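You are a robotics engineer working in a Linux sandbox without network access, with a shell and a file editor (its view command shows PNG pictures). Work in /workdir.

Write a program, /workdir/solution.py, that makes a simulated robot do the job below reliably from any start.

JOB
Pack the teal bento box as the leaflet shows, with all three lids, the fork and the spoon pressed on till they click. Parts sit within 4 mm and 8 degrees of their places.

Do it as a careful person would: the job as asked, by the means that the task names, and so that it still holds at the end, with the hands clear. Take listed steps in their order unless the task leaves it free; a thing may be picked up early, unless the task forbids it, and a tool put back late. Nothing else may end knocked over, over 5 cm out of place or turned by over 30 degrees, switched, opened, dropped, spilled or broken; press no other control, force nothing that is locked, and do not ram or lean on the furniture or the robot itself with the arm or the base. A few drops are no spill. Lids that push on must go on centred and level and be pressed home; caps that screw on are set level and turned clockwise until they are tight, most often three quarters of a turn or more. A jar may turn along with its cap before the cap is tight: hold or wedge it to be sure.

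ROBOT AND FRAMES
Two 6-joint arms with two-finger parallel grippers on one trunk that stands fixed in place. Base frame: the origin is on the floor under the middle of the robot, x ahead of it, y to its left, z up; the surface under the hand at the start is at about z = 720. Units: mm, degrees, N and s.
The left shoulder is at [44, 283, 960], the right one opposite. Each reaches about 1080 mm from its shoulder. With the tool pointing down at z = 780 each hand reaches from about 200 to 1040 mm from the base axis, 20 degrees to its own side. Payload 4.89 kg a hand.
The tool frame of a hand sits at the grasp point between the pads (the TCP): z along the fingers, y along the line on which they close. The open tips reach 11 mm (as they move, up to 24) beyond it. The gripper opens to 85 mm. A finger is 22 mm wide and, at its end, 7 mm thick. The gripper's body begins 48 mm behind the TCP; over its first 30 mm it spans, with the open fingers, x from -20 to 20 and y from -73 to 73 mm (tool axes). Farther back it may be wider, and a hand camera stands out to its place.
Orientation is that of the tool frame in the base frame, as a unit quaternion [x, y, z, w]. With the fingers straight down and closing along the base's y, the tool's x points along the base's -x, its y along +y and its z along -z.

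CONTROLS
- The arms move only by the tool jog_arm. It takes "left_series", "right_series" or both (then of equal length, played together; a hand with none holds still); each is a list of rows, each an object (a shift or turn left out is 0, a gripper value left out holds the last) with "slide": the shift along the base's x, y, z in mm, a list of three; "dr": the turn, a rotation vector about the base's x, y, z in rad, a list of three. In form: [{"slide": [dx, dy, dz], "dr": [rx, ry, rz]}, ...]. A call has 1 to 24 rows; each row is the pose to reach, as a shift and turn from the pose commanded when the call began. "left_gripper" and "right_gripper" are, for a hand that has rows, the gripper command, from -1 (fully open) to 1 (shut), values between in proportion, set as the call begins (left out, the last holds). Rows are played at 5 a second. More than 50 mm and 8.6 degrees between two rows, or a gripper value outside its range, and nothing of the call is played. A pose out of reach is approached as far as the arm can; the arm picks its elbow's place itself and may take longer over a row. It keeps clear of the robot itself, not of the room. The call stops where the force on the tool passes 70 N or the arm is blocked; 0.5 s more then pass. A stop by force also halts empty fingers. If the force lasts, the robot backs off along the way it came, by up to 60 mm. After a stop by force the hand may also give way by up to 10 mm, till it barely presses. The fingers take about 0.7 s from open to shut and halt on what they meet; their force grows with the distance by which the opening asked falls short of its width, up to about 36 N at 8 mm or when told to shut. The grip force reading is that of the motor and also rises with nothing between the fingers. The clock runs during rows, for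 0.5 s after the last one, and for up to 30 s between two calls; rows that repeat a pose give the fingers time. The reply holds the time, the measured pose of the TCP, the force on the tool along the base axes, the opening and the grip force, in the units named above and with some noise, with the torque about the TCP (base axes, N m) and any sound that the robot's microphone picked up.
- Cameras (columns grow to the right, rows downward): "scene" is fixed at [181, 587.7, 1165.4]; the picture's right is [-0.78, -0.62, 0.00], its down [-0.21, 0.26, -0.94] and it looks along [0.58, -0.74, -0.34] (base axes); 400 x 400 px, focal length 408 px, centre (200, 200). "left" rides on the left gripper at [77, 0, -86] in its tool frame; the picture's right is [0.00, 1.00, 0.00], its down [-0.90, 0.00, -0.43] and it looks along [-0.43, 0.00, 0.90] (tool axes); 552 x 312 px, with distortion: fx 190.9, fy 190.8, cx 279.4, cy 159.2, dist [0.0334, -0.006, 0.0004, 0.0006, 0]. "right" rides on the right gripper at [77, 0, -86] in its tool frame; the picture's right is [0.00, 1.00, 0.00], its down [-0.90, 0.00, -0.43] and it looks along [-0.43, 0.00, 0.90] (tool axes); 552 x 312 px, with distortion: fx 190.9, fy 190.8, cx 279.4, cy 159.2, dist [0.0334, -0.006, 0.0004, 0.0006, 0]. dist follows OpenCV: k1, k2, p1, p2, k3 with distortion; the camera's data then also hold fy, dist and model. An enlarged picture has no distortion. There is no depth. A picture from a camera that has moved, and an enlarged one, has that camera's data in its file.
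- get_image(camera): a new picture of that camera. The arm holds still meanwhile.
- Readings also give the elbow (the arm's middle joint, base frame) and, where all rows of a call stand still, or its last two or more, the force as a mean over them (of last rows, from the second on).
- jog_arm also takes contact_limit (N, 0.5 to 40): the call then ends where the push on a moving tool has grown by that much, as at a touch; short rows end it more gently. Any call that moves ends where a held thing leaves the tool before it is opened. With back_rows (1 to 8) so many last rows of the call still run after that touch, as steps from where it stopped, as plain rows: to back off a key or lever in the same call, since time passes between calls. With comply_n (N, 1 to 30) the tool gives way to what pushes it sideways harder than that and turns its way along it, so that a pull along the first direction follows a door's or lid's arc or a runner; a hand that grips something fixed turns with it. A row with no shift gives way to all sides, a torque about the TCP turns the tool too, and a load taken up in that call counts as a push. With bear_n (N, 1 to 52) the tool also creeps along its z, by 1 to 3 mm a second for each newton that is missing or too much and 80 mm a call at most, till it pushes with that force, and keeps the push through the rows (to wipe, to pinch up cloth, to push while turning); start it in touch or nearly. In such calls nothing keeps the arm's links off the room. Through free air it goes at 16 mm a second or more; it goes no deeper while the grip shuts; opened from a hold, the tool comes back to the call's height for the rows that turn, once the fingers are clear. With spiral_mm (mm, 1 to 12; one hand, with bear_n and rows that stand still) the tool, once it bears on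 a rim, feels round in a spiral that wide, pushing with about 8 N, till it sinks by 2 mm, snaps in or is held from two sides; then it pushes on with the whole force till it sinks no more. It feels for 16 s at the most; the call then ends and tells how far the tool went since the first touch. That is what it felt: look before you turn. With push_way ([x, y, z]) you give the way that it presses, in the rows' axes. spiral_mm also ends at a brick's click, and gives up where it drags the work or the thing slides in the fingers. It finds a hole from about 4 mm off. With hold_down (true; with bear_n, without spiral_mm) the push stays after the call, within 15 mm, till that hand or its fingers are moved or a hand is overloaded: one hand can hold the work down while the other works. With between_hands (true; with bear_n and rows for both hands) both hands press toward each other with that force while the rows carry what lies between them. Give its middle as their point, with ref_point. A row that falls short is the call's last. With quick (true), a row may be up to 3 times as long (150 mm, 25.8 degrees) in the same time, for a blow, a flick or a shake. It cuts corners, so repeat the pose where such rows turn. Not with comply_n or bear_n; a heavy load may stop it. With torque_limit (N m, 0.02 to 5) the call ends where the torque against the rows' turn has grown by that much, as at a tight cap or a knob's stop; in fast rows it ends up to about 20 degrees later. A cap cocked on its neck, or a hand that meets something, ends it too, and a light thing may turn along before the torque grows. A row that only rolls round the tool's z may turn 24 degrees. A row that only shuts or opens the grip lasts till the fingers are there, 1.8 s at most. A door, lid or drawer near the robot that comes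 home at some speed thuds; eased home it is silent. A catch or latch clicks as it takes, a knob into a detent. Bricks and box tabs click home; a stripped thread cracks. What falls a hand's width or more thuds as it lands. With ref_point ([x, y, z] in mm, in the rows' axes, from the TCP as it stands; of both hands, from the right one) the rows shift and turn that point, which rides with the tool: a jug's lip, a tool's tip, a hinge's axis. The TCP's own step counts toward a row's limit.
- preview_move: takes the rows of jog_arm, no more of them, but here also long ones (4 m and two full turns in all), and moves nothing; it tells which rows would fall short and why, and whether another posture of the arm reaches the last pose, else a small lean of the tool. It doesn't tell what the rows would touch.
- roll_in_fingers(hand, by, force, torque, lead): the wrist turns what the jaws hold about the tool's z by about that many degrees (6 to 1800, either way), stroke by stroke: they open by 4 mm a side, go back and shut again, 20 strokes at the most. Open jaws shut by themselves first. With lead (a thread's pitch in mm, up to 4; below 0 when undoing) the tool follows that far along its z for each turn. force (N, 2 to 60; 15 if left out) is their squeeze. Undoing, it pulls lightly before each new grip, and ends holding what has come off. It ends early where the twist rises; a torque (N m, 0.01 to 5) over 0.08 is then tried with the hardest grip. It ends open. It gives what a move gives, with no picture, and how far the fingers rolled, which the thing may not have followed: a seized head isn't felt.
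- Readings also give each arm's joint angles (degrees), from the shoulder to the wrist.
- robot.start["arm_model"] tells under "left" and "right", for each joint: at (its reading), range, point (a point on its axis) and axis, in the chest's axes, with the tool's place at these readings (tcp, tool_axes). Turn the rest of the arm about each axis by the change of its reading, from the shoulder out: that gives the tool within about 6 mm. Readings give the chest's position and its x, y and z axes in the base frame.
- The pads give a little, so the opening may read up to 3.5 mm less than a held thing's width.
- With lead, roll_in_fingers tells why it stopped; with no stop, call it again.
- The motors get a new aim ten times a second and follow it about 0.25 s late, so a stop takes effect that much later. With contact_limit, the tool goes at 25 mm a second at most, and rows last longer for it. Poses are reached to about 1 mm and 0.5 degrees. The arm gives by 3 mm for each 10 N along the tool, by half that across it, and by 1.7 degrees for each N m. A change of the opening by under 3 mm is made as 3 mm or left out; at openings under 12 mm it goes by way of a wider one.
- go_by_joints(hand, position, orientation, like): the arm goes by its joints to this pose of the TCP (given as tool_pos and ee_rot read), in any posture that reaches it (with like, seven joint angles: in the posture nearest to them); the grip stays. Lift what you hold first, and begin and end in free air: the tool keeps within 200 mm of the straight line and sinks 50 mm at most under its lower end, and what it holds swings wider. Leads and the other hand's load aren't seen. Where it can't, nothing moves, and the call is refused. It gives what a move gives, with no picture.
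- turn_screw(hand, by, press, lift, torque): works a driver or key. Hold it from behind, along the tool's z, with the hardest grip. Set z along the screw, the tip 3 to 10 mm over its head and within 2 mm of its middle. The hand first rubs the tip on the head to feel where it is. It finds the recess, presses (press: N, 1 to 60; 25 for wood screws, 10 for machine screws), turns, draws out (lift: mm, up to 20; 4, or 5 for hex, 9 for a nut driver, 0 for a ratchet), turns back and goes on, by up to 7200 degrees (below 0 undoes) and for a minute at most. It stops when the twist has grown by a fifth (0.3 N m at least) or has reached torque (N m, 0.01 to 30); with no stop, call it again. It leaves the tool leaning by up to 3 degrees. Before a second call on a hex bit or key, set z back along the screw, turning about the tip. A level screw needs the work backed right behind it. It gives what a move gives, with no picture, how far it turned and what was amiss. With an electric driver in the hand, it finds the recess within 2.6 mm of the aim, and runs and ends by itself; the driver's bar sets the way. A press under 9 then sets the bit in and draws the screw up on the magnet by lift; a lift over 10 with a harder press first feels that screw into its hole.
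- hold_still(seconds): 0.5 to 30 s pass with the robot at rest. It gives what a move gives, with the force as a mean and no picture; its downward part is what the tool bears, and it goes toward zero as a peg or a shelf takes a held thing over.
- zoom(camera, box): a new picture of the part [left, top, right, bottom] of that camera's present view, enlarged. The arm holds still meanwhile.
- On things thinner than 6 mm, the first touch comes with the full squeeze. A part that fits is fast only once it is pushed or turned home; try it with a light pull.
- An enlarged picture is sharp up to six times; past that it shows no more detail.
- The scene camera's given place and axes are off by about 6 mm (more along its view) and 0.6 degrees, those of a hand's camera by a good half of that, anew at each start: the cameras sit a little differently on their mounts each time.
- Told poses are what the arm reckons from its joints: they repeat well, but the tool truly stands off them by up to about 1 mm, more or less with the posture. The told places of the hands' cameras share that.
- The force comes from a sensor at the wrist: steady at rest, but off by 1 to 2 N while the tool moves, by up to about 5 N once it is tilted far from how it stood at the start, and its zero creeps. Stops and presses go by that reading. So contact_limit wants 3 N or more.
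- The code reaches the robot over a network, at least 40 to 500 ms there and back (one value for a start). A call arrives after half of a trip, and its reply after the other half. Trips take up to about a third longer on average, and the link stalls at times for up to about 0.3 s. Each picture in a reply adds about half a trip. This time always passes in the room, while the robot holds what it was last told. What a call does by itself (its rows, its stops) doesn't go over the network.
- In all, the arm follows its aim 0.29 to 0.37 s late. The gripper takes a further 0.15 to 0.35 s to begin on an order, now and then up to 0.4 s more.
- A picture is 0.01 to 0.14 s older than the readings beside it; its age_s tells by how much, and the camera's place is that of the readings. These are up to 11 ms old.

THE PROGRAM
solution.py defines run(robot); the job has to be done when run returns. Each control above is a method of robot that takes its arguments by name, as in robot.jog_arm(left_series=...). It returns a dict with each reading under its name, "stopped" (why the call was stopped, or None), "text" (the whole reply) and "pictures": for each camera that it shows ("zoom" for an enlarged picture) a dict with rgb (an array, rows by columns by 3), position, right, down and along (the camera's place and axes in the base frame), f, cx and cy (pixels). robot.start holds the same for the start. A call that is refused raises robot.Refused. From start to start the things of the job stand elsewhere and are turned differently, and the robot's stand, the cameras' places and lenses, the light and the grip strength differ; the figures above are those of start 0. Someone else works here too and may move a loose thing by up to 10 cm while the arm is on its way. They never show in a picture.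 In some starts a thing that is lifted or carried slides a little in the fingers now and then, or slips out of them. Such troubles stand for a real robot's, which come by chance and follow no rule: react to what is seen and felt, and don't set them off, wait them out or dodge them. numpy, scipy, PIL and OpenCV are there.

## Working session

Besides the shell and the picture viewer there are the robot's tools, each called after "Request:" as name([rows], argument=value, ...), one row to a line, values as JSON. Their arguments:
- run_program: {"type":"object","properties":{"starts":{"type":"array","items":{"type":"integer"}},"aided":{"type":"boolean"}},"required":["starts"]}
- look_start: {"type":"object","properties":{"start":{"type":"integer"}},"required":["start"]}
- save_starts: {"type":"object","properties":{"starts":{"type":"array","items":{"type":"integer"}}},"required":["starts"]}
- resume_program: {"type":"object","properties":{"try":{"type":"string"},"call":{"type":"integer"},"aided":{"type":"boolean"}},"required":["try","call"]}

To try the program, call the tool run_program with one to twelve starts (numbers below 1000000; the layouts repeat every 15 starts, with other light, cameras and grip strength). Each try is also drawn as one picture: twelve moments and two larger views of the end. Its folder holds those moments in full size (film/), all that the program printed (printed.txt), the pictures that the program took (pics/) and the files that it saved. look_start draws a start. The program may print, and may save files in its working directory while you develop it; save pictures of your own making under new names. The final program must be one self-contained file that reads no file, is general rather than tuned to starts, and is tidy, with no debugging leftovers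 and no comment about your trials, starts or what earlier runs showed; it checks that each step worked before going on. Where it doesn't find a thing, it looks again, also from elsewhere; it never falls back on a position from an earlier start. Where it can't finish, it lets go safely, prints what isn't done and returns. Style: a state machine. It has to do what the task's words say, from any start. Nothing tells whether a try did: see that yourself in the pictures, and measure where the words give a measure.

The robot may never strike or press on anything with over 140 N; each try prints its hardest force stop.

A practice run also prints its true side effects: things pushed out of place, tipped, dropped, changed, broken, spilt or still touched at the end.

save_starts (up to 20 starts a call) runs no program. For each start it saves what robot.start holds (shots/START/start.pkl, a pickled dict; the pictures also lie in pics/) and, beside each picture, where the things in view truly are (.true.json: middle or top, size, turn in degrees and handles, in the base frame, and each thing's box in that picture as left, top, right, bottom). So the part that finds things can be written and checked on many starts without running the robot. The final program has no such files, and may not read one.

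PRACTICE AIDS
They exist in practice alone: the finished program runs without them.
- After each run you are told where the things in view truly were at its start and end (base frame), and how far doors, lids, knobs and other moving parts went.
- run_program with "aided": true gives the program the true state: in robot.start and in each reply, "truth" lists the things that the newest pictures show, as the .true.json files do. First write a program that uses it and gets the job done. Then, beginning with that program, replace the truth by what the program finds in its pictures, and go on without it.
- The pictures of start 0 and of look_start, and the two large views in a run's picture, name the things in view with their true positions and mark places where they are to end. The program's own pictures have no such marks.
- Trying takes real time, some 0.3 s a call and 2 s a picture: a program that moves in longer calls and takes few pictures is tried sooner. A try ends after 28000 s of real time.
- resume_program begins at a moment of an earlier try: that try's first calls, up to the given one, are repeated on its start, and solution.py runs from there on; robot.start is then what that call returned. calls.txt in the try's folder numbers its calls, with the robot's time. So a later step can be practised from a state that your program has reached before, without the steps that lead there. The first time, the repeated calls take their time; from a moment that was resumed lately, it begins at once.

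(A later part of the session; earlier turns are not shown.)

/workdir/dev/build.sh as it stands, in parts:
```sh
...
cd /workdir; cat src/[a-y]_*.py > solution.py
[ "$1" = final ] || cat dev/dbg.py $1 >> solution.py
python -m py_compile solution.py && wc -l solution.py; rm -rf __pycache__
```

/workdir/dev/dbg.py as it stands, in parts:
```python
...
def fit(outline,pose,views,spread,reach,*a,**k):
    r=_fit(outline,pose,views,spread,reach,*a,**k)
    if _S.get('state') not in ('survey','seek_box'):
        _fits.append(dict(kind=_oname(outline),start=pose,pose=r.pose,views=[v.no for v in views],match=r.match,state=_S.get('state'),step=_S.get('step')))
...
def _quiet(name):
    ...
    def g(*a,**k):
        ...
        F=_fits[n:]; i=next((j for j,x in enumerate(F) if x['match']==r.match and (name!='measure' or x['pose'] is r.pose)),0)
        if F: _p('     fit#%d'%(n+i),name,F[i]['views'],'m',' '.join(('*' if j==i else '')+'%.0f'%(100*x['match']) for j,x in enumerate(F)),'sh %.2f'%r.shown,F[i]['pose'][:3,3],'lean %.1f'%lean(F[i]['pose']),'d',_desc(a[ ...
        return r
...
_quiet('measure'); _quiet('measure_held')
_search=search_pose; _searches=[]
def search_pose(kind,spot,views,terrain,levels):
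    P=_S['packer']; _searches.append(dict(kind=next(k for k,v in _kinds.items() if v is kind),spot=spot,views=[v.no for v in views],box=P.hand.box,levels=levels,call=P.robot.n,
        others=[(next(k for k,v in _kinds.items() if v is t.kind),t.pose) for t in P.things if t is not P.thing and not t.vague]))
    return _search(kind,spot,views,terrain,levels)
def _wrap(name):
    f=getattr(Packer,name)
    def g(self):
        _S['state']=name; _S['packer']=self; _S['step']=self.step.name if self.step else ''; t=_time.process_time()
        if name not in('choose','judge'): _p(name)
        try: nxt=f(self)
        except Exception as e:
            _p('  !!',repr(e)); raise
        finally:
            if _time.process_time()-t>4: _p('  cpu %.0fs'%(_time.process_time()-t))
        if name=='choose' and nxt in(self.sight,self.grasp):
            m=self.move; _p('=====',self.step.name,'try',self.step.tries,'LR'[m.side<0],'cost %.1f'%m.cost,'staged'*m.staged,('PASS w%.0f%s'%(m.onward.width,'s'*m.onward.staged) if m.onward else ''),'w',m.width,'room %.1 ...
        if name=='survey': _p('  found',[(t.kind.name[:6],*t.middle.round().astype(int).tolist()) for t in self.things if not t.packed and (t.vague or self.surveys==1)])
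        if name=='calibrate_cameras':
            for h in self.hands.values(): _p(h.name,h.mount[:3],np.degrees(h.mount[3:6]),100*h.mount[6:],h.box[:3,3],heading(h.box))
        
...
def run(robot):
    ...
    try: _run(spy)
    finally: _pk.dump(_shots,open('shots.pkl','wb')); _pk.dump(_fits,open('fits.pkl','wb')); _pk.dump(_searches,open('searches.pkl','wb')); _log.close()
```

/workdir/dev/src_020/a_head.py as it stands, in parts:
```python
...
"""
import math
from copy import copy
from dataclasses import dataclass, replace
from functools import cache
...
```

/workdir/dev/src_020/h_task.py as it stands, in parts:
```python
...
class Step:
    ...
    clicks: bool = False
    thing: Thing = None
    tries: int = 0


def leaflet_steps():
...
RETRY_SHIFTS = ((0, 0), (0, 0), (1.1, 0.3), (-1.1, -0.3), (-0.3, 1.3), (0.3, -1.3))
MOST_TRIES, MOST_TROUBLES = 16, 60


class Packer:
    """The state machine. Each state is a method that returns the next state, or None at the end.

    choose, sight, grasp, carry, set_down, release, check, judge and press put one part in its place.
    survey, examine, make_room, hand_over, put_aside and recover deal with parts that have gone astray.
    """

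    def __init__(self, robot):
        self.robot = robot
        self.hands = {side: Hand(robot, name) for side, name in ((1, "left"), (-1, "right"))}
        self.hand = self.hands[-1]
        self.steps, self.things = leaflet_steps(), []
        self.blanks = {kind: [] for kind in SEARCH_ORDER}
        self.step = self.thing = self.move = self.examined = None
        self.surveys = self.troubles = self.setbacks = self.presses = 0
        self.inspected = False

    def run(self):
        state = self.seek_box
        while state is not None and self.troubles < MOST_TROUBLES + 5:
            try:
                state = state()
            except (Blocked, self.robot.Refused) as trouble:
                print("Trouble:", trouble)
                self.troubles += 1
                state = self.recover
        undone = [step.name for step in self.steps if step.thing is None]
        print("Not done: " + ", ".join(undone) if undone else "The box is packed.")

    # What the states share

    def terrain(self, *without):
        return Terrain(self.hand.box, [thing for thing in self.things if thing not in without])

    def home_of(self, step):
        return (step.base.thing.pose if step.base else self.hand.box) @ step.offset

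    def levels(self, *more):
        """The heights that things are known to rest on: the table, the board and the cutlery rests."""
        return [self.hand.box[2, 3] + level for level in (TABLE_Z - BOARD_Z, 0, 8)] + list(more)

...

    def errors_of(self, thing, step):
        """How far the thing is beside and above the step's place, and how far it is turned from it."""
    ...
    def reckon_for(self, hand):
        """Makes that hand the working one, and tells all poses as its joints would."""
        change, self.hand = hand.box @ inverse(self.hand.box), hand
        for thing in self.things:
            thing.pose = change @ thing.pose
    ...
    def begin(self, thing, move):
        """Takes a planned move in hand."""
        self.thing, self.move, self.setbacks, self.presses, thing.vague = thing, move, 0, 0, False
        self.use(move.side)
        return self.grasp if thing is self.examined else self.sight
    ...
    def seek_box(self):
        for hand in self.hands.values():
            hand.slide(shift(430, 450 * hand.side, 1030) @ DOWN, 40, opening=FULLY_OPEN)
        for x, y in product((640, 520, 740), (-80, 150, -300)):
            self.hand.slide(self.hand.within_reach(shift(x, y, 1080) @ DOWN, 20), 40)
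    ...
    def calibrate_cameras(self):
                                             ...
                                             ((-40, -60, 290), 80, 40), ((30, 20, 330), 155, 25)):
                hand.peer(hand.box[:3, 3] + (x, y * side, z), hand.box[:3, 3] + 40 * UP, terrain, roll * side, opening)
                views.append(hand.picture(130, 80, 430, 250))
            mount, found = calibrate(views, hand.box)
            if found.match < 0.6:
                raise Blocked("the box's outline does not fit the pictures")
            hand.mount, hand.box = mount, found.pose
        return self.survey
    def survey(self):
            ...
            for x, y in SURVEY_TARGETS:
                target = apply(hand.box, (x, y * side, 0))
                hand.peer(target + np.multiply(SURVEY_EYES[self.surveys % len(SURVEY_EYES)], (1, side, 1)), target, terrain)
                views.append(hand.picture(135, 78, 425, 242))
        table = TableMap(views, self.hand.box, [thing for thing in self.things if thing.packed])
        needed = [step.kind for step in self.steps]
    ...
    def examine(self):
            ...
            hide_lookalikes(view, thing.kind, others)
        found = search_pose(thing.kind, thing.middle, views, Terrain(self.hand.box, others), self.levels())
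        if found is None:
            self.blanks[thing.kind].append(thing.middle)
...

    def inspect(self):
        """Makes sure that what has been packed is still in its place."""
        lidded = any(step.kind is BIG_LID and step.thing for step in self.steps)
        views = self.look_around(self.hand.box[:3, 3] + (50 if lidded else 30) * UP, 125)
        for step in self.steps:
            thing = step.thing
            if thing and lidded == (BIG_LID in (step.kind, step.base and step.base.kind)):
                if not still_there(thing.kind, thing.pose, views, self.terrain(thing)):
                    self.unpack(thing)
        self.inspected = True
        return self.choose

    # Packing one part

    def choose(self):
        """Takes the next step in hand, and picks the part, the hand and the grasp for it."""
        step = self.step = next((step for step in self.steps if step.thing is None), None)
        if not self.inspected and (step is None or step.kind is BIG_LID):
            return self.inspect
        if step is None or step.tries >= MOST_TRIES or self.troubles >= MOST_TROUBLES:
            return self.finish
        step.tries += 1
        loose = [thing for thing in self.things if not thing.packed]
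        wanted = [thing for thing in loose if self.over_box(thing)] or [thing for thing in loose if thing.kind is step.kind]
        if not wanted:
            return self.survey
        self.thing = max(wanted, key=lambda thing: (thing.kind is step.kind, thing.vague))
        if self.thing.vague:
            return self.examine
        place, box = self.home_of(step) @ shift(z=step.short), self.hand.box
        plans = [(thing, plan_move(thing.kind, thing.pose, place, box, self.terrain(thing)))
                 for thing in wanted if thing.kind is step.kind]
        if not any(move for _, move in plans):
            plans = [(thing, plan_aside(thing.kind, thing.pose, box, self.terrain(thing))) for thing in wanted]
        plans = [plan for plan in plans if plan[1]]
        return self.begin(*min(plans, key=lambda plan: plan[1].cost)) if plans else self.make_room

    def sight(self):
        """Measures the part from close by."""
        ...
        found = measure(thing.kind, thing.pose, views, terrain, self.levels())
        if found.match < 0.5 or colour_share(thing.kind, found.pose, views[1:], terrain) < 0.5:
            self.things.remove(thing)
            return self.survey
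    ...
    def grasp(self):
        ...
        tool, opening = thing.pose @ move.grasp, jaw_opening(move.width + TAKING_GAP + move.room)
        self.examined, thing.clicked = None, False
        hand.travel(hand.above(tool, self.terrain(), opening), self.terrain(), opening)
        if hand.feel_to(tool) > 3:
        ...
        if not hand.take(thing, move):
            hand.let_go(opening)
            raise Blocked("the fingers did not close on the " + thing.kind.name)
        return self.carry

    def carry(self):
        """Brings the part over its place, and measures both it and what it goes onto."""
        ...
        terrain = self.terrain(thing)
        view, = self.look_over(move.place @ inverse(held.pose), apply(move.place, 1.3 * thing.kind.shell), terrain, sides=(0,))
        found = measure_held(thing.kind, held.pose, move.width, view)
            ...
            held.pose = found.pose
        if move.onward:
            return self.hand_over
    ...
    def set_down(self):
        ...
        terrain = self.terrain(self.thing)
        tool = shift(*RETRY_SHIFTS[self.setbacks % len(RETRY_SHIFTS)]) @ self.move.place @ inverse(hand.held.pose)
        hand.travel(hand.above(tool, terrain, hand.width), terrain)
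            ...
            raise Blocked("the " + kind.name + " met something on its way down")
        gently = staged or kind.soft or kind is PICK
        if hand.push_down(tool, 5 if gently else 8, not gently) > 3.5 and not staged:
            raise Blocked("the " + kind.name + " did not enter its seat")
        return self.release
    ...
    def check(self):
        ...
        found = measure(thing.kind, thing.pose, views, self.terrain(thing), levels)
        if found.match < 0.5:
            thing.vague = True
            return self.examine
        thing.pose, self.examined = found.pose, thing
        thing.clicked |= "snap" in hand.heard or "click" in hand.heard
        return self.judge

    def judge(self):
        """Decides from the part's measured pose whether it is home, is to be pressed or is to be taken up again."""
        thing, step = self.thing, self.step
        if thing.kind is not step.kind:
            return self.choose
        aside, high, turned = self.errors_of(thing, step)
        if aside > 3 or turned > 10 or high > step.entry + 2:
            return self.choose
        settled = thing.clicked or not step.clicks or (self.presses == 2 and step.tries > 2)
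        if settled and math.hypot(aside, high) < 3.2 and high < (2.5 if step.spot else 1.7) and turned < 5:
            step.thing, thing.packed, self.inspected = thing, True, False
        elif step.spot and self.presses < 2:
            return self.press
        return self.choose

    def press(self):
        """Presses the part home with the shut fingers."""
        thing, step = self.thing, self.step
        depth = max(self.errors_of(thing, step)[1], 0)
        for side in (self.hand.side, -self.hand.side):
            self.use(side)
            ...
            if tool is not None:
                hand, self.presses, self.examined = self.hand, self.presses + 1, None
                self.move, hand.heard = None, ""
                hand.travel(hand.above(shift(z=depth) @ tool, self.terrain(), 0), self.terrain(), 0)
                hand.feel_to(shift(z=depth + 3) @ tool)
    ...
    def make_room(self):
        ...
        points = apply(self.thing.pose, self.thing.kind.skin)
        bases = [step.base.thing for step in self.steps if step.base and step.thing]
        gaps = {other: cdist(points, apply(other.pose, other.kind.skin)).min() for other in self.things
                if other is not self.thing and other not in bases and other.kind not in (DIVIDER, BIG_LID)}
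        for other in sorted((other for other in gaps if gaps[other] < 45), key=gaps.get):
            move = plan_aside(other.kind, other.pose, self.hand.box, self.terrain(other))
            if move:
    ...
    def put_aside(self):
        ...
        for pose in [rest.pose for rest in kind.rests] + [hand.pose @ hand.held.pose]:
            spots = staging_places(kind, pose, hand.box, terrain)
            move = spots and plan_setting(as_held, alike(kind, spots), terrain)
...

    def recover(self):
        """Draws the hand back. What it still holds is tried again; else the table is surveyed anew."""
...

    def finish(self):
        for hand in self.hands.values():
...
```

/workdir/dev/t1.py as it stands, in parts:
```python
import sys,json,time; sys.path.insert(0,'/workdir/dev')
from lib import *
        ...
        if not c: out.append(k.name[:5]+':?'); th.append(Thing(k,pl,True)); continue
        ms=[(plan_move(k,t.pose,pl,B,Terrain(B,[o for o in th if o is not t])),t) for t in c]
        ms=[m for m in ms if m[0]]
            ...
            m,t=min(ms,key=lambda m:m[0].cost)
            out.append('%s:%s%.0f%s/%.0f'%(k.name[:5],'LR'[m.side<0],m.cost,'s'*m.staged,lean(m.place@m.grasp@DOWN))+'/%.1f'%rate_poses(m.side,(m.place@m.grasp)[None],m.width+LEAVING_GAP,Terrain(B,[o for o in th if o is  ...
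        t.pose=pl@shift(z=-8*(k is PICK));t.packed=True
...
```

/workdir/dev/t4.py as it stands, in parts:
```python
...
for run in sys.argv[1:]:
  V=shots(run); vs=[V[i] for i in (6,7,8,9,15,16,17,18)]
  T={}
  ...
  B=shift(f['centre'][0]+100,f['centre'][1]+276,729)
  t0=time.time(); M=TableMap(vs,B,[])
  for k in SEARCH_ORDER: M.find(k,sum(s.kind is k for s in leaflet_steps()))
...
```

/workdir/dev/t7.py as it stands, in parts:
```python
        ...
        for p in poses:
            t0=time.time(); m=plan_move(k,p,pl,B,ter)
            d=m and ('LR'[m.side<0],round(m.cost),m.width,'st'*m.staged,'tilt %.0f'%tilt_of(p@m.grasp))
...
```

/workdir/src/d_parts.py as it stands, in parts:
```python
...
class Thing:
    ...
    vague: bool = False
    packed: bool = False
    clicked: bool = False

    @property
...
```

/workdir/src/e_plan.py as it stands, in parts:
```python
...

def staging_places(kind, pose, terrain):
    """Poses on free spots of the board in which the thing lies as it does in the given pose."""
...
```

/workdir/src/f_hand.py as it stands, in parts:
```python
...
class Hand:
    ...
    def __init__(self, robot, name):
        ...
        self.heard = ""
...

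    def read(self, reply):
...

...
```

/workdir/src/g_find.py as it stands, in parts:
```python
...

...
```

```bash
cd /workdir; cat > /tmp/e.py <<'EOF'
import sys; sys.path.insert(0,'/workdir/dev')
from ed import *
G='src/g_find.py'; H='src/f_hand.py'; T='src/h_task.py'; D='src/d_parts.py'
sub(D,'''    packed: bool = False
    clicked: bool = False
''','''    packed: bool = False
''')
sub(H,'''        self.heard = ""
        self.read(robot.start)
''','''        self.heard_click = False
        self.read(robot.start)
''')
sub(H,'''    @property
    def load(self):''','''    def listen(self, reply):
        self.heard_click |= any(word in sound for sound in re.findall("heard:.*", reply["text"]) for word in ("snap", "click"))

    @property
    def load(self):''')
sub(H,'''            self.read(reply)
            self.heard += reply["text"]
''','''            self.read(reply)
            self.listen(reply)
''')
sub(H,'''        self.heard += reply["text"]
        if self.white''','''        self.listen(reply)
        if self.white''')
sub(H,'''self.held, self.heard = Thing(kind, inverse(self.pose) @ thing.pose), ""''','''self.held = Thing(kind, inverse(self.pose) @ thing.pose)''')
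sub('src/a_head.py','import math\n','import math\nimport re\n')
cut(G,'def still_there(','def hide_lookalikes','''def believable(kind, found, views, terrain):
    """Whether a fit's outline lies on edges; a patchy one will do if the colour is right throughout."""
    share = colour_share(kind, found.pose, views, terrain)
    return (found.match >= 0.5 and share >= 0.5) or (found.match >= 0.35 and share >= 0.8)


def still_there(thing, views, terrain):
    """False if the views plainly show that the thing is no longer where it was."""
    points = apply(thing.pose, thing.kind.skin)
    if np.mean(terrain.height(points) > points[:, 2]) > 0.7:
        return True
    found = fit(thing.kind.outline, thing.pose, views, (2, 2, 0, 0, 0, 2), 3, terrain)
    return found.shown < 0.25 or (distance(found.pose, thing.pose) < 3 and believable(thing.kind, found, views, terrain))


def follow_box(box, views):
    """The pose of the open box, if the views show that it has been pushed; else the given pose."""
    found = fit(BOX, box, views, (8, 8, 0, 0, 0, 4), 8)
    if found.match < 0.6:
        others = [fit(BOX, start, views, (8, 8, 0, 0, 0, 4), 8) for start in map(find_box, views) if start is not None]
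        found = max([found] + others, key=lambda one: one.match)
    pose = max((found.pose @ turn("z", about) for about in (0, 180)), key=lambda pose: pose[:3, 0] @ box[:3, 0])
    moved = np.linalg.norm(apply(pose, BOX.bodies[0]) - apply(box, BOX.bodies[0]), axis=1).max()
    return shift(z=box[2, 3] - pose[2, 3]) @ pose if found.match > 0.55 and moved > 2 else box


''')
sub(T,'''    thing: Thing = None
    tries: int = 0
''','''    thing: Thing = None
    clicked: bool = False
    tries: int = 0
''')
cut(T,'class Packer:','    def errors_of','''class Packer:
    """The state machine. Each state is a method that returns the next state, or None at the end.

    choose, sight, grasp, carry, set_down, release, check, judge and press put one part in its place.
    survey, examine, make_room, hand_over, put_aside and recover deal with parts that have gone astray.
    inspect looks over the box before it is shut, at the end and whenever something has been `upset`.
    """

    def __init__(self, robot):
        self.robot = robot
        self.hands = {side: Hand(robot, name) for side, name in ((1, "left"), (-1, "right"))}
        self.hand = self.hands[-1]
        self.steps, self.things = leaflet_steps(), []
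        self.blanks = {kind: [] for kind in SEARCH_ORDER}
        self.box = self.step = self.thing = self.move = self.examined = None
        self.surveys = self.troubles = self.setbacks = self.misses = self.presses = 0
        self.inspected = self.upset = False

    def run(self):
        state = self.seek_box
        while state is not None and self.troubles < MOST_TROUBLES + 5:
            try:
                state = state()
            except (Blocked, self.robot.Refused, ValueError, cv2.error) as trouble:
                print("Trouble:", trouble)
                self.troubles += 1
                state = self.recover
            for hand in self.hands.values():
                if hand.heard_click and self.step:
                    self.step.clicked = True
                hand.heard_click = False
        undone = [step.name for step in self.steps if step.thing is None]
        print("Not done: " + ", ".join(undone) if undone else "The box is packed.")

    # What the states share

    def terrain(self, *without):
        return Terrain(self.hand.board, self.box, [thing for thing in self.things if thing not in without])

    def home_of(self, step):
        return (step.base.thing.pose if step.base else self.box) @ step.offset

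    def levels(self):
        """The heights that loose things rest on: the table, the board and the cutlery rests."""
        return [self.hand.board[2, 3] + level for level in (TABLE_Z - BOARD_Z, 0, 8)]

    def over_box(self, thing):
        return bool(np.all(np.abs(apply(inverse(self.box), thing.middle)[:2]) < (85, 120)))

    def box_stands_at(self, pose):
        """Takes the box to stand at the pose, and what is packed to have gone along with it."""
        for thing in self.things:
            if thing.packed:
                thing.pose = pose @ inverse(self.box) @ thing.pose
        self.box = pose

''')
sub(T,'''        change, self.hand = hand.box @ inverse(self.hand.box), hand
''','''        change, self.hand = hand.board @ inverse(self.hand.board), hand
        self.box = change @ self.box
''')
sub(T,'''        self.thing, self.move, self.setbacks, self.presses, thing.vague = thing, move, 0, 0, False
''','''        self.thing, self.move, thing.vague = thing, move, False
        self.setbacks = self.misses = self.presses = 0
''')
sub(T,'''                for hand in self.hands.values():
                    hand.box = box
''','''                self.box = self.hands[1].board = self.hands[-1].board = box
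''')
sub(T,'hand.peer(hand.box[:3, 3] + (x, y * side, z), hand.box[:3, 3] + 40 * UP,','hand.peer(self.box[:3, 3] + (x, y * side, z), self.box[:3, 3] + 40 * UP,')
sub(T,'calibrate(views, hand.box)','calibrate(views, self.box)')
sub(T,'hand.mount, hand.box = mount, found.pose','hand.mount, hand.board, self.box = mount, found.pose, found.pose')
sub(T,'target = apply(hand.box, (x','target = apply(hand.board, (x')
sub(T,'''        table = TableMap(views, self.hand.box, [''','''        self.box_stands_at(follow_box(self.box, views))
        table = TableMap(views, self.hand.board, self.box, [''')
sub(T,'''        found = search_pose(thing.kind, thing.middle, views, Terrain(self.hand.box, others), self.levels())
''','''        homes = [self.home_of(self.step)] if thing.kind is self.step.kind else []
        hints = [home for home in homes if np.linalg.norm(apply(home, thing.kind.middle) - thing.middle) < 25]
        found = search_pose(thing.kind, thing.middle, views, Terrain(self.hand.board, self.box, others), self.levels(), hints)
''')
cut(T,'    def inspect(self):','    def sight(self):','''    def inspect(self):
        """Makes sure that the box and what has been packed are still in their places."""
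        views = self.look_around(self.box[:3, 3] + 35 * UP, 135)
        self.box_stands_at(follow_box(self.box, views))
        for step in self.steps:
            if step.thing and not still_there(step.thing, views, self.terrain(step.thing)):
                self.unpack(step.thing)
        self.inspected, self.upset = True, False
        return self.choose

    # Packing one part

    def choose(self):
        """Takes the next step in hand, and picks the part, the hand and the grasp for it."""
        step = self.step = next((step for step in self.steps if step.thing is None), None)
        if step is None:
            return self.finish if self.inspected else self.inspect
        if step.tries >= MOST_TRIES or self.troubles >= MOST_TROUBLES:
            return self.finish
        loose = [thing for thing in self.things if not thing.packed]
        wanted = [thing for thing in loose if self.over_box(thing)] or [thing for thing in loose if thing.kind is step.kind]
        self.thing = max(wanted, key=lambda thing: (thing.vague, thing.kind is step.kind), default=None)
        if wanted and not self.thing.vague and (self.upset or (step.kind is BIG_LID and not self.inspected)):
            return self.inspect
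        step.tries += 1
        if not wanted or self.thing.vague:
            return self.examine if wanted else self.survey
        place = self.home_of(step) @ shift(z=step.short)
        plans = [(thing, plan_move(thing.kind, thing.pose, place, self.terrain(thing)))
                 for thing in wanted if thing.kind is step.kind]
        if not any(move for _, move in plans):
            plans = [(thing, plan_aside(thing.kind, thing.pose, self.terrain(thing))) for thing in wanted]
        plans = [plan for plan in plans if plan[1]]
        return self.begin(*min(plans, key=lambda plan: plan[1].cost)) if plans else self.make_room

''')
sub(T,'''        if found.match < 0.5 or colour_share(thing.kind, found.pose, views[1:], terrain) < 0.5:
''','''        if not believable(thing.kind, found, views, terrain):
''')
sub(T,'''        self.examined, thing.clicked = None, False
''','''        self.examined, self.inspected, self.step.clicked = None, False, False
''')
sub(T,'''            hand.let_go(opening)
            raise Blocked("the fingers did not close on the " + thing.kind.name)
''','''            raise Blocked("the fingers did not close on the " + thing.kind.name)
        if self.over_box(thing):
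            hand.rise(70)
''')
cut(T,'''        view, = self.look_over(move.place''','''        if move.onward:''','''        for side in (0, 1):
            view, = self.look_over(move.place @ inverse(held.pose), apply(move.place, 1.3 * thing.kind.shell), terrain, sides=(side,))
            found = measure_held(thing.kind, held.pose, move.width, view)
            if found.match > (0.5 if side else 0.7):
                held.pose = found.pose
                break
''')
sub(T,'RETRY_SHIFTS[self.setbacks % len(RETRY_SHIFTS)]','RETRY_SHIFTS[self.misses % len(RETRY_SHIFTS)]')
sub(T,'''        gently = staged or kind.soft or kind is PICK
        if hand.push_down(tool, 5 if gently else 8, not gently) > 3.5 and not staged:
''','''        gently = staged or kind.give or kind is PICK
        high = hand.push_down(tool, 5 if gently else 8, not gently)
        if high > max(3.5, step.entry / 3) and not (staged or hand.heard_click):
            self.misses += 1
''')
sub(T,'''        if found.match < 0.5:
            thing.vague = True
            return self.examine
        thing.pose, self.examined = found.pose, thing
        thing.clicked |= "snap" in hand.heard or "click" in hand.heard
''','''        if not believable(thing.kind, found, views, self.terrain(thing)):
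            thing.vague = True
            return self.examine
        thing.pose, self.examined = found.pose, thing
''')
cut(T,'    def judge(self):','    def press(self):','''    def judge(self):
        """Decides from the part's measured pose whether it is home, is to be pressed or is to be taken up again."""
        thing, step = self.thing, self.step
        if thing.kind is not step.kind or not self.over_box(thing):
            return self.choose
        aside, high, turned = self.errors_of(thing, step)
        if step.clicks and step.clicked:
            home = aside < 8 and high < 6 and turned < 10
        else:
            home = math.hypot(aside, high) < 3.2 and high < 2.5 and turned < 5
            home &= not step.clicks or (self.presses == 2 and step.tries > 2)
        if home:
            step.thing, thing.packed = thing, True
        elif step.spot and self.presses < 2 and aside < 3 and high < step.entry + 2 and turned < 10:
            return self.press
        else:
            self.upset = True
        return self.choose

''')
sub(T,'''                hand, self.presses, self.examined = self.hand, self.presses + 1, None
                self.move, hand.heard = None, ""
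''','''                hand, self.presses, self.inspected = self.hand, self.presses + 1, False
                self.move = self.examined = None
''')
sub(T,'''        bases = [step.base.thing for step in self.steps if step.base and step.thing]
        gaps = {other: cdist(points, apply(other.pose, other.kind.skin)).min() for other in self.things
                if other is not self.thing and other not in bases and other.kind not in (DIVIDER, BIG_LID)}
''','''        fast = [step.base.thing for step in self.steps if step.base and step.thing]
        fast += [step.thing for step in self.steps if step.clicks or step.kind is DIVIDER]
        gaps = {other: cdist(points, apply(other.pose, other.kind.skin)).min() for other in self.things
                if other is not self.thing and other not in fast}
''')
sub(T,'plan_aside(other.kind, other.pose, self.hand.box, self.terrain(other))','plan_aside(other.kind, other.pose, self.terrain(other))')
sub(T,'staging_places(kind, pose, hand.box, terrain)','staging_places(kind, pose, terrain)')
cut(T,'    def recover(self):','    def finish(self):','''    def still_held(self):
        """Whether the hand has its part. A soft one is pinched too lightly to be felt for sure, so it is looked for."""
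        hand, held = self.hand, self.hand.held
        if held is None or hand.grips(held.kind, self.move.width):
            return held is not None
        return bool(held.kind.give) and measure_held(held.kind, held.pose, self.move.width,
                                                     hand.look_at(apply(hand.pose, hand.load))).match > 0.55

    def recover(self):
        """Draws the hand back. What it still holds is tried again; else the table is surveyed anew."""
        hand, self.upset = self.hand, True
        if not all(hand.mount.any() for hand in self.hands.values()):
            return self.seek_box if self.troubles < 8 else None
        hand.play([hand.pose] * 2)
        self.setbacks += 1
        if hand.held and self.setbacks > MOST_SETBACKS + 4:
            hand.feel_to(shift(z=-120) @ hand.pose)
            return self.release
        hand.rise(HOVER / 2 if hand.held else HOVER)
        if self.still_held():
            hopeful = self.misses < len(RETRY_SHIFTS) and self.setbacks < MOST_SETBACKS and self.troubles < MOST_TROUBLES
            return self.carry if hopeful else self.put_aside
        if hand.held:
            hand.let_go(jaw_opening(self.move.width + TAKING_GAP + 4))
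        if self.thing in self.things and not self.thing.packed:
            self.things.remove(self.thing)
        return self.survey if self.troubles < MOST_TROUBLES else self.finish

''')
sub(T,'MOST_TRIES, MOST_TROUBLES = 16, 60','MOST_TRIES, MOST_SETBACKS, MOST_TROUBLES = 20, 9, 60')
B='dev/dbg.py'
cut(B,'_search=search_pose','def _wrap','''_search=search_pose; _searches=[]
def _kn(kind): return next(k for k,v in _kinds.items() if v is kind)
def search_pose(kind,spot,views,terrain,levels,hints):
    P=_S['packer']; _searches.append(dict(kind=_kn(kind),spot=spot,views=[v.no for v in views],board=P.hand.board,box=P.box,levels=levels,call=P.robot.n,hints=hints,
        others=[(_kn(t.kind),t.pose) for t in P.things if t is not P.thing and not t.vague]))
    _S['mute']=1
    try: r=_search(kind,spot,views,terrain,levels,hints)
    finally: _S['mute']=0
    _p('     search#%d'%(len(_searches)-1),[v.no for v in views],r and 'm %.2f fit#%d'%(r.match,next(i for i,f in enumerate(_fits) if f['pose'] is r.pose)))
    return r
_bel=believable
def believable(kind,found,views,terrain):
    r=_bel(kind,found,views,terrain); s=colour_share(kind,found.pose,views,terrain)
    if not r or s<0.7 or found.match<0.55: _p('     believable',kind.name,r,'m %.2f share %.2f'%(found.match,s))
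    return r
_states=[]
''')
sub(B,"        if F: _p(","        if F and not _S.get('mute'): _p(")
sub(B,"h.box[:3,3],heading(h.box)","h.board[:3,3],heading(h.board)")
sub(B,"""        if name not in('choose','judge'): _p(name)
""","""        if name not in('choose','judge'): _p(name)
        if name in('choose','survey'): _states.append(dict(call=self.robot.n,name=name,board=self.hand.board,box=self.box,shot=len(_shots),things=[(_kn(t.kind),t.pose,t.vague,t.packed) for t in self.things]))
""")
sub(B,"_log.close()","_pk.dump(_states,open('states.pkl','wb')); _log.close()")
sub(B,"if _S.get('state') not in ('survey','seek_box'):","if _S.get('state') not in ('survey','seek_box') or (outline is BOX and _S.get('state')=='survey'):")
sub('dev/t1.py',"plan_move(k,t.pose,pl,B,Terrain(B,[","plan_move(k,t.pose,pl,Terrain(B,B,[")
sub('dev/t1.py',"LEAVING_GAP,Terrain(B,[","LEAVING_GAP,Terrain(B,B,[")
sub('dev/t7.py',"Terrain(B,[","Terrain(B,B,["); sub('dev/t7.py',"pl,B,ter","pl,ter"); sub('dev/t4.py',"TableMap(vs,B,[])","TableMap(vs,B,B,[])")
EOF
python /tmp/e.py; grep -n "soft\|hand.box\|heard\b\|\.clicked" src/*.py; dev/build.sh dev/x_stop.py; python -m pyflakes solution.py 2>&1 | head; grep -h -B1 -A1 "heard" runs/020_start16/calls.txt | head -5
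```

```text
src/d_parts.py:62:    A soft one is squeezed by `give` mm only.
src/f_hand.py:34:        self.heard_click |= any(word in sound for sound in re.findall("heard:.*", reply["text"]) for word in ("snap", "click"))
src/f_hand.py:66:        """Shuts the jaws on the thing, and tells whether they have it. A soft one is pinched as lightly as will do."""
src/h_task.py:85:                    self.step.clicked = True
src/h_task.py:294:        self.examined, self.inspected, self.step.clicked = None, False, False
src/h_task.py:385:        if step.clicks and step.clicked:
src/h_task.py:471:        """Whether the hand has its part. A soft one is pinched too lightly to be felt for sure, so it is looked for."""
2060 solution.py
python3.13: No module named pyflakes
```

```bash
cd /workdir; cat > /tmp/e.py <<'EOF'
import sys; sys.path.insert(0,'/workdir/dev')
from ed import *
G='src/g_find.py'
cut(G,'    share = colour_share(kind, found.pose, views, terrain)\n    return (found','\n\ndef still_there','''    return found.match >= max(0.35, 0.78 - 0.6 * colour_share(kind, found.pose, views, terrain))
''')
EOF
python /tmp/e.py; dev/build.sh dev/x_stop.py; python dev/t1.py 0 6 2>&1 | cut -c1-420; python dev/t4.py 020_start16 020_start20 020_start24
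```

```text
2059 solution.py
0 [ 797. -180.] 29s divid:R5/24/14.0 divid:L4/16/14.0 peppe:R7/16/4.2 tofu :L11/16/2.3 pot l:R9/0/2.3 pot l:R10/0/2.3 carro:R5/0/4.2 brocc:R6/0/4.2 wrap:R4/0/6.6 wrap:R4/0/6.6 pick:L16s/0/14.0 pick:R16s/0/14.0 big l:R3/0/14.0 ice p:R9/8/5.0 fork:R6/8/4.5 spoon:R6/8/4.1
6 [ 897. -180.] 10s divid:R13/32/11.2 divid:L9/32/14.0 peppe:R5/0/4.7 tofu :R5/0/4.7 pot l:R9/0/2.3 pot l:L14s/32/14.0 carro:R7/8/3.4 brocc:R9/16/2.9 wrap:R6/8/6.1 wrap:R5/8/6.1 pick:R12/34/14.0 pick:R18s/1/14.0 big l:R3/0/14.0 ice p:R8/8/5.0 fork:R6/8/4.5 spoon:R6/8/4.1
7 5s big lid 1, ice pack 1, spoon 1, fork 2, pepper pot 4, wrap 8, pick 6
7 5s big lid 0, ice pack 1, spoon 1, carrot cup 5, fork 1, wrap 1, pick 1
8 4s big lid 1, ice pack 7, spoon 1, carrot cup 5, fork 2, wrap 5, pick 10, pick 8
```

```bash
cd /workdir; sed -i 's/v.truth=s\[.truth.\]/v.truth=s["truth"]; v.state=s["state"]/' dev/lib.py; sed -i 's/vs=\[V\[i\] for i in (6,7,8,9,15,16,17,18)\]/vs=[v for v in V if v.state=="survey"][:8]/' dev/t4.py; python dev/t4.py 020_start16 020_start20 020_start24 020_start18
```

```text
16 4s big lid 1, ice pack 3, pot lid 2, pot lid 2, spoon 1, carrot cup 4, broccoli cup 2, fork 2, pepper pot 2, tofu pot 5, divider 3, divider 1, wrap 1, wrap 0, pick 1, pick 1
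16 4s big lid 0, ice pack 3, pot lid 1, pot lid 1, spoon 1, carrot cup 1, broccoli cup 1, fork 1, pepper pot 2, tofu pot 1, divider 2, divider 1, wrap 3, wrap 2, pick 1, pick 2
16 4s big lid 1, ice pack 2, pot lid 1, pot lid 1, spoon 1, carrot cup 1, broccoli cup 1, fork 2, pepper pot 1, tofu pot 1, divider 5, divider 2, wrap 2, wrap 1, pick 3, pick 2
16 5s big lid 1, ice pack 2, pot lid 1, pot lid 1, spoon 2, carrot cup 5, broccoli cup 0, fork 1, pepper pot 1, tofu pot 4, divider 5, divider 1, wrap 5, wrap 1, pick 1, pick 1
```

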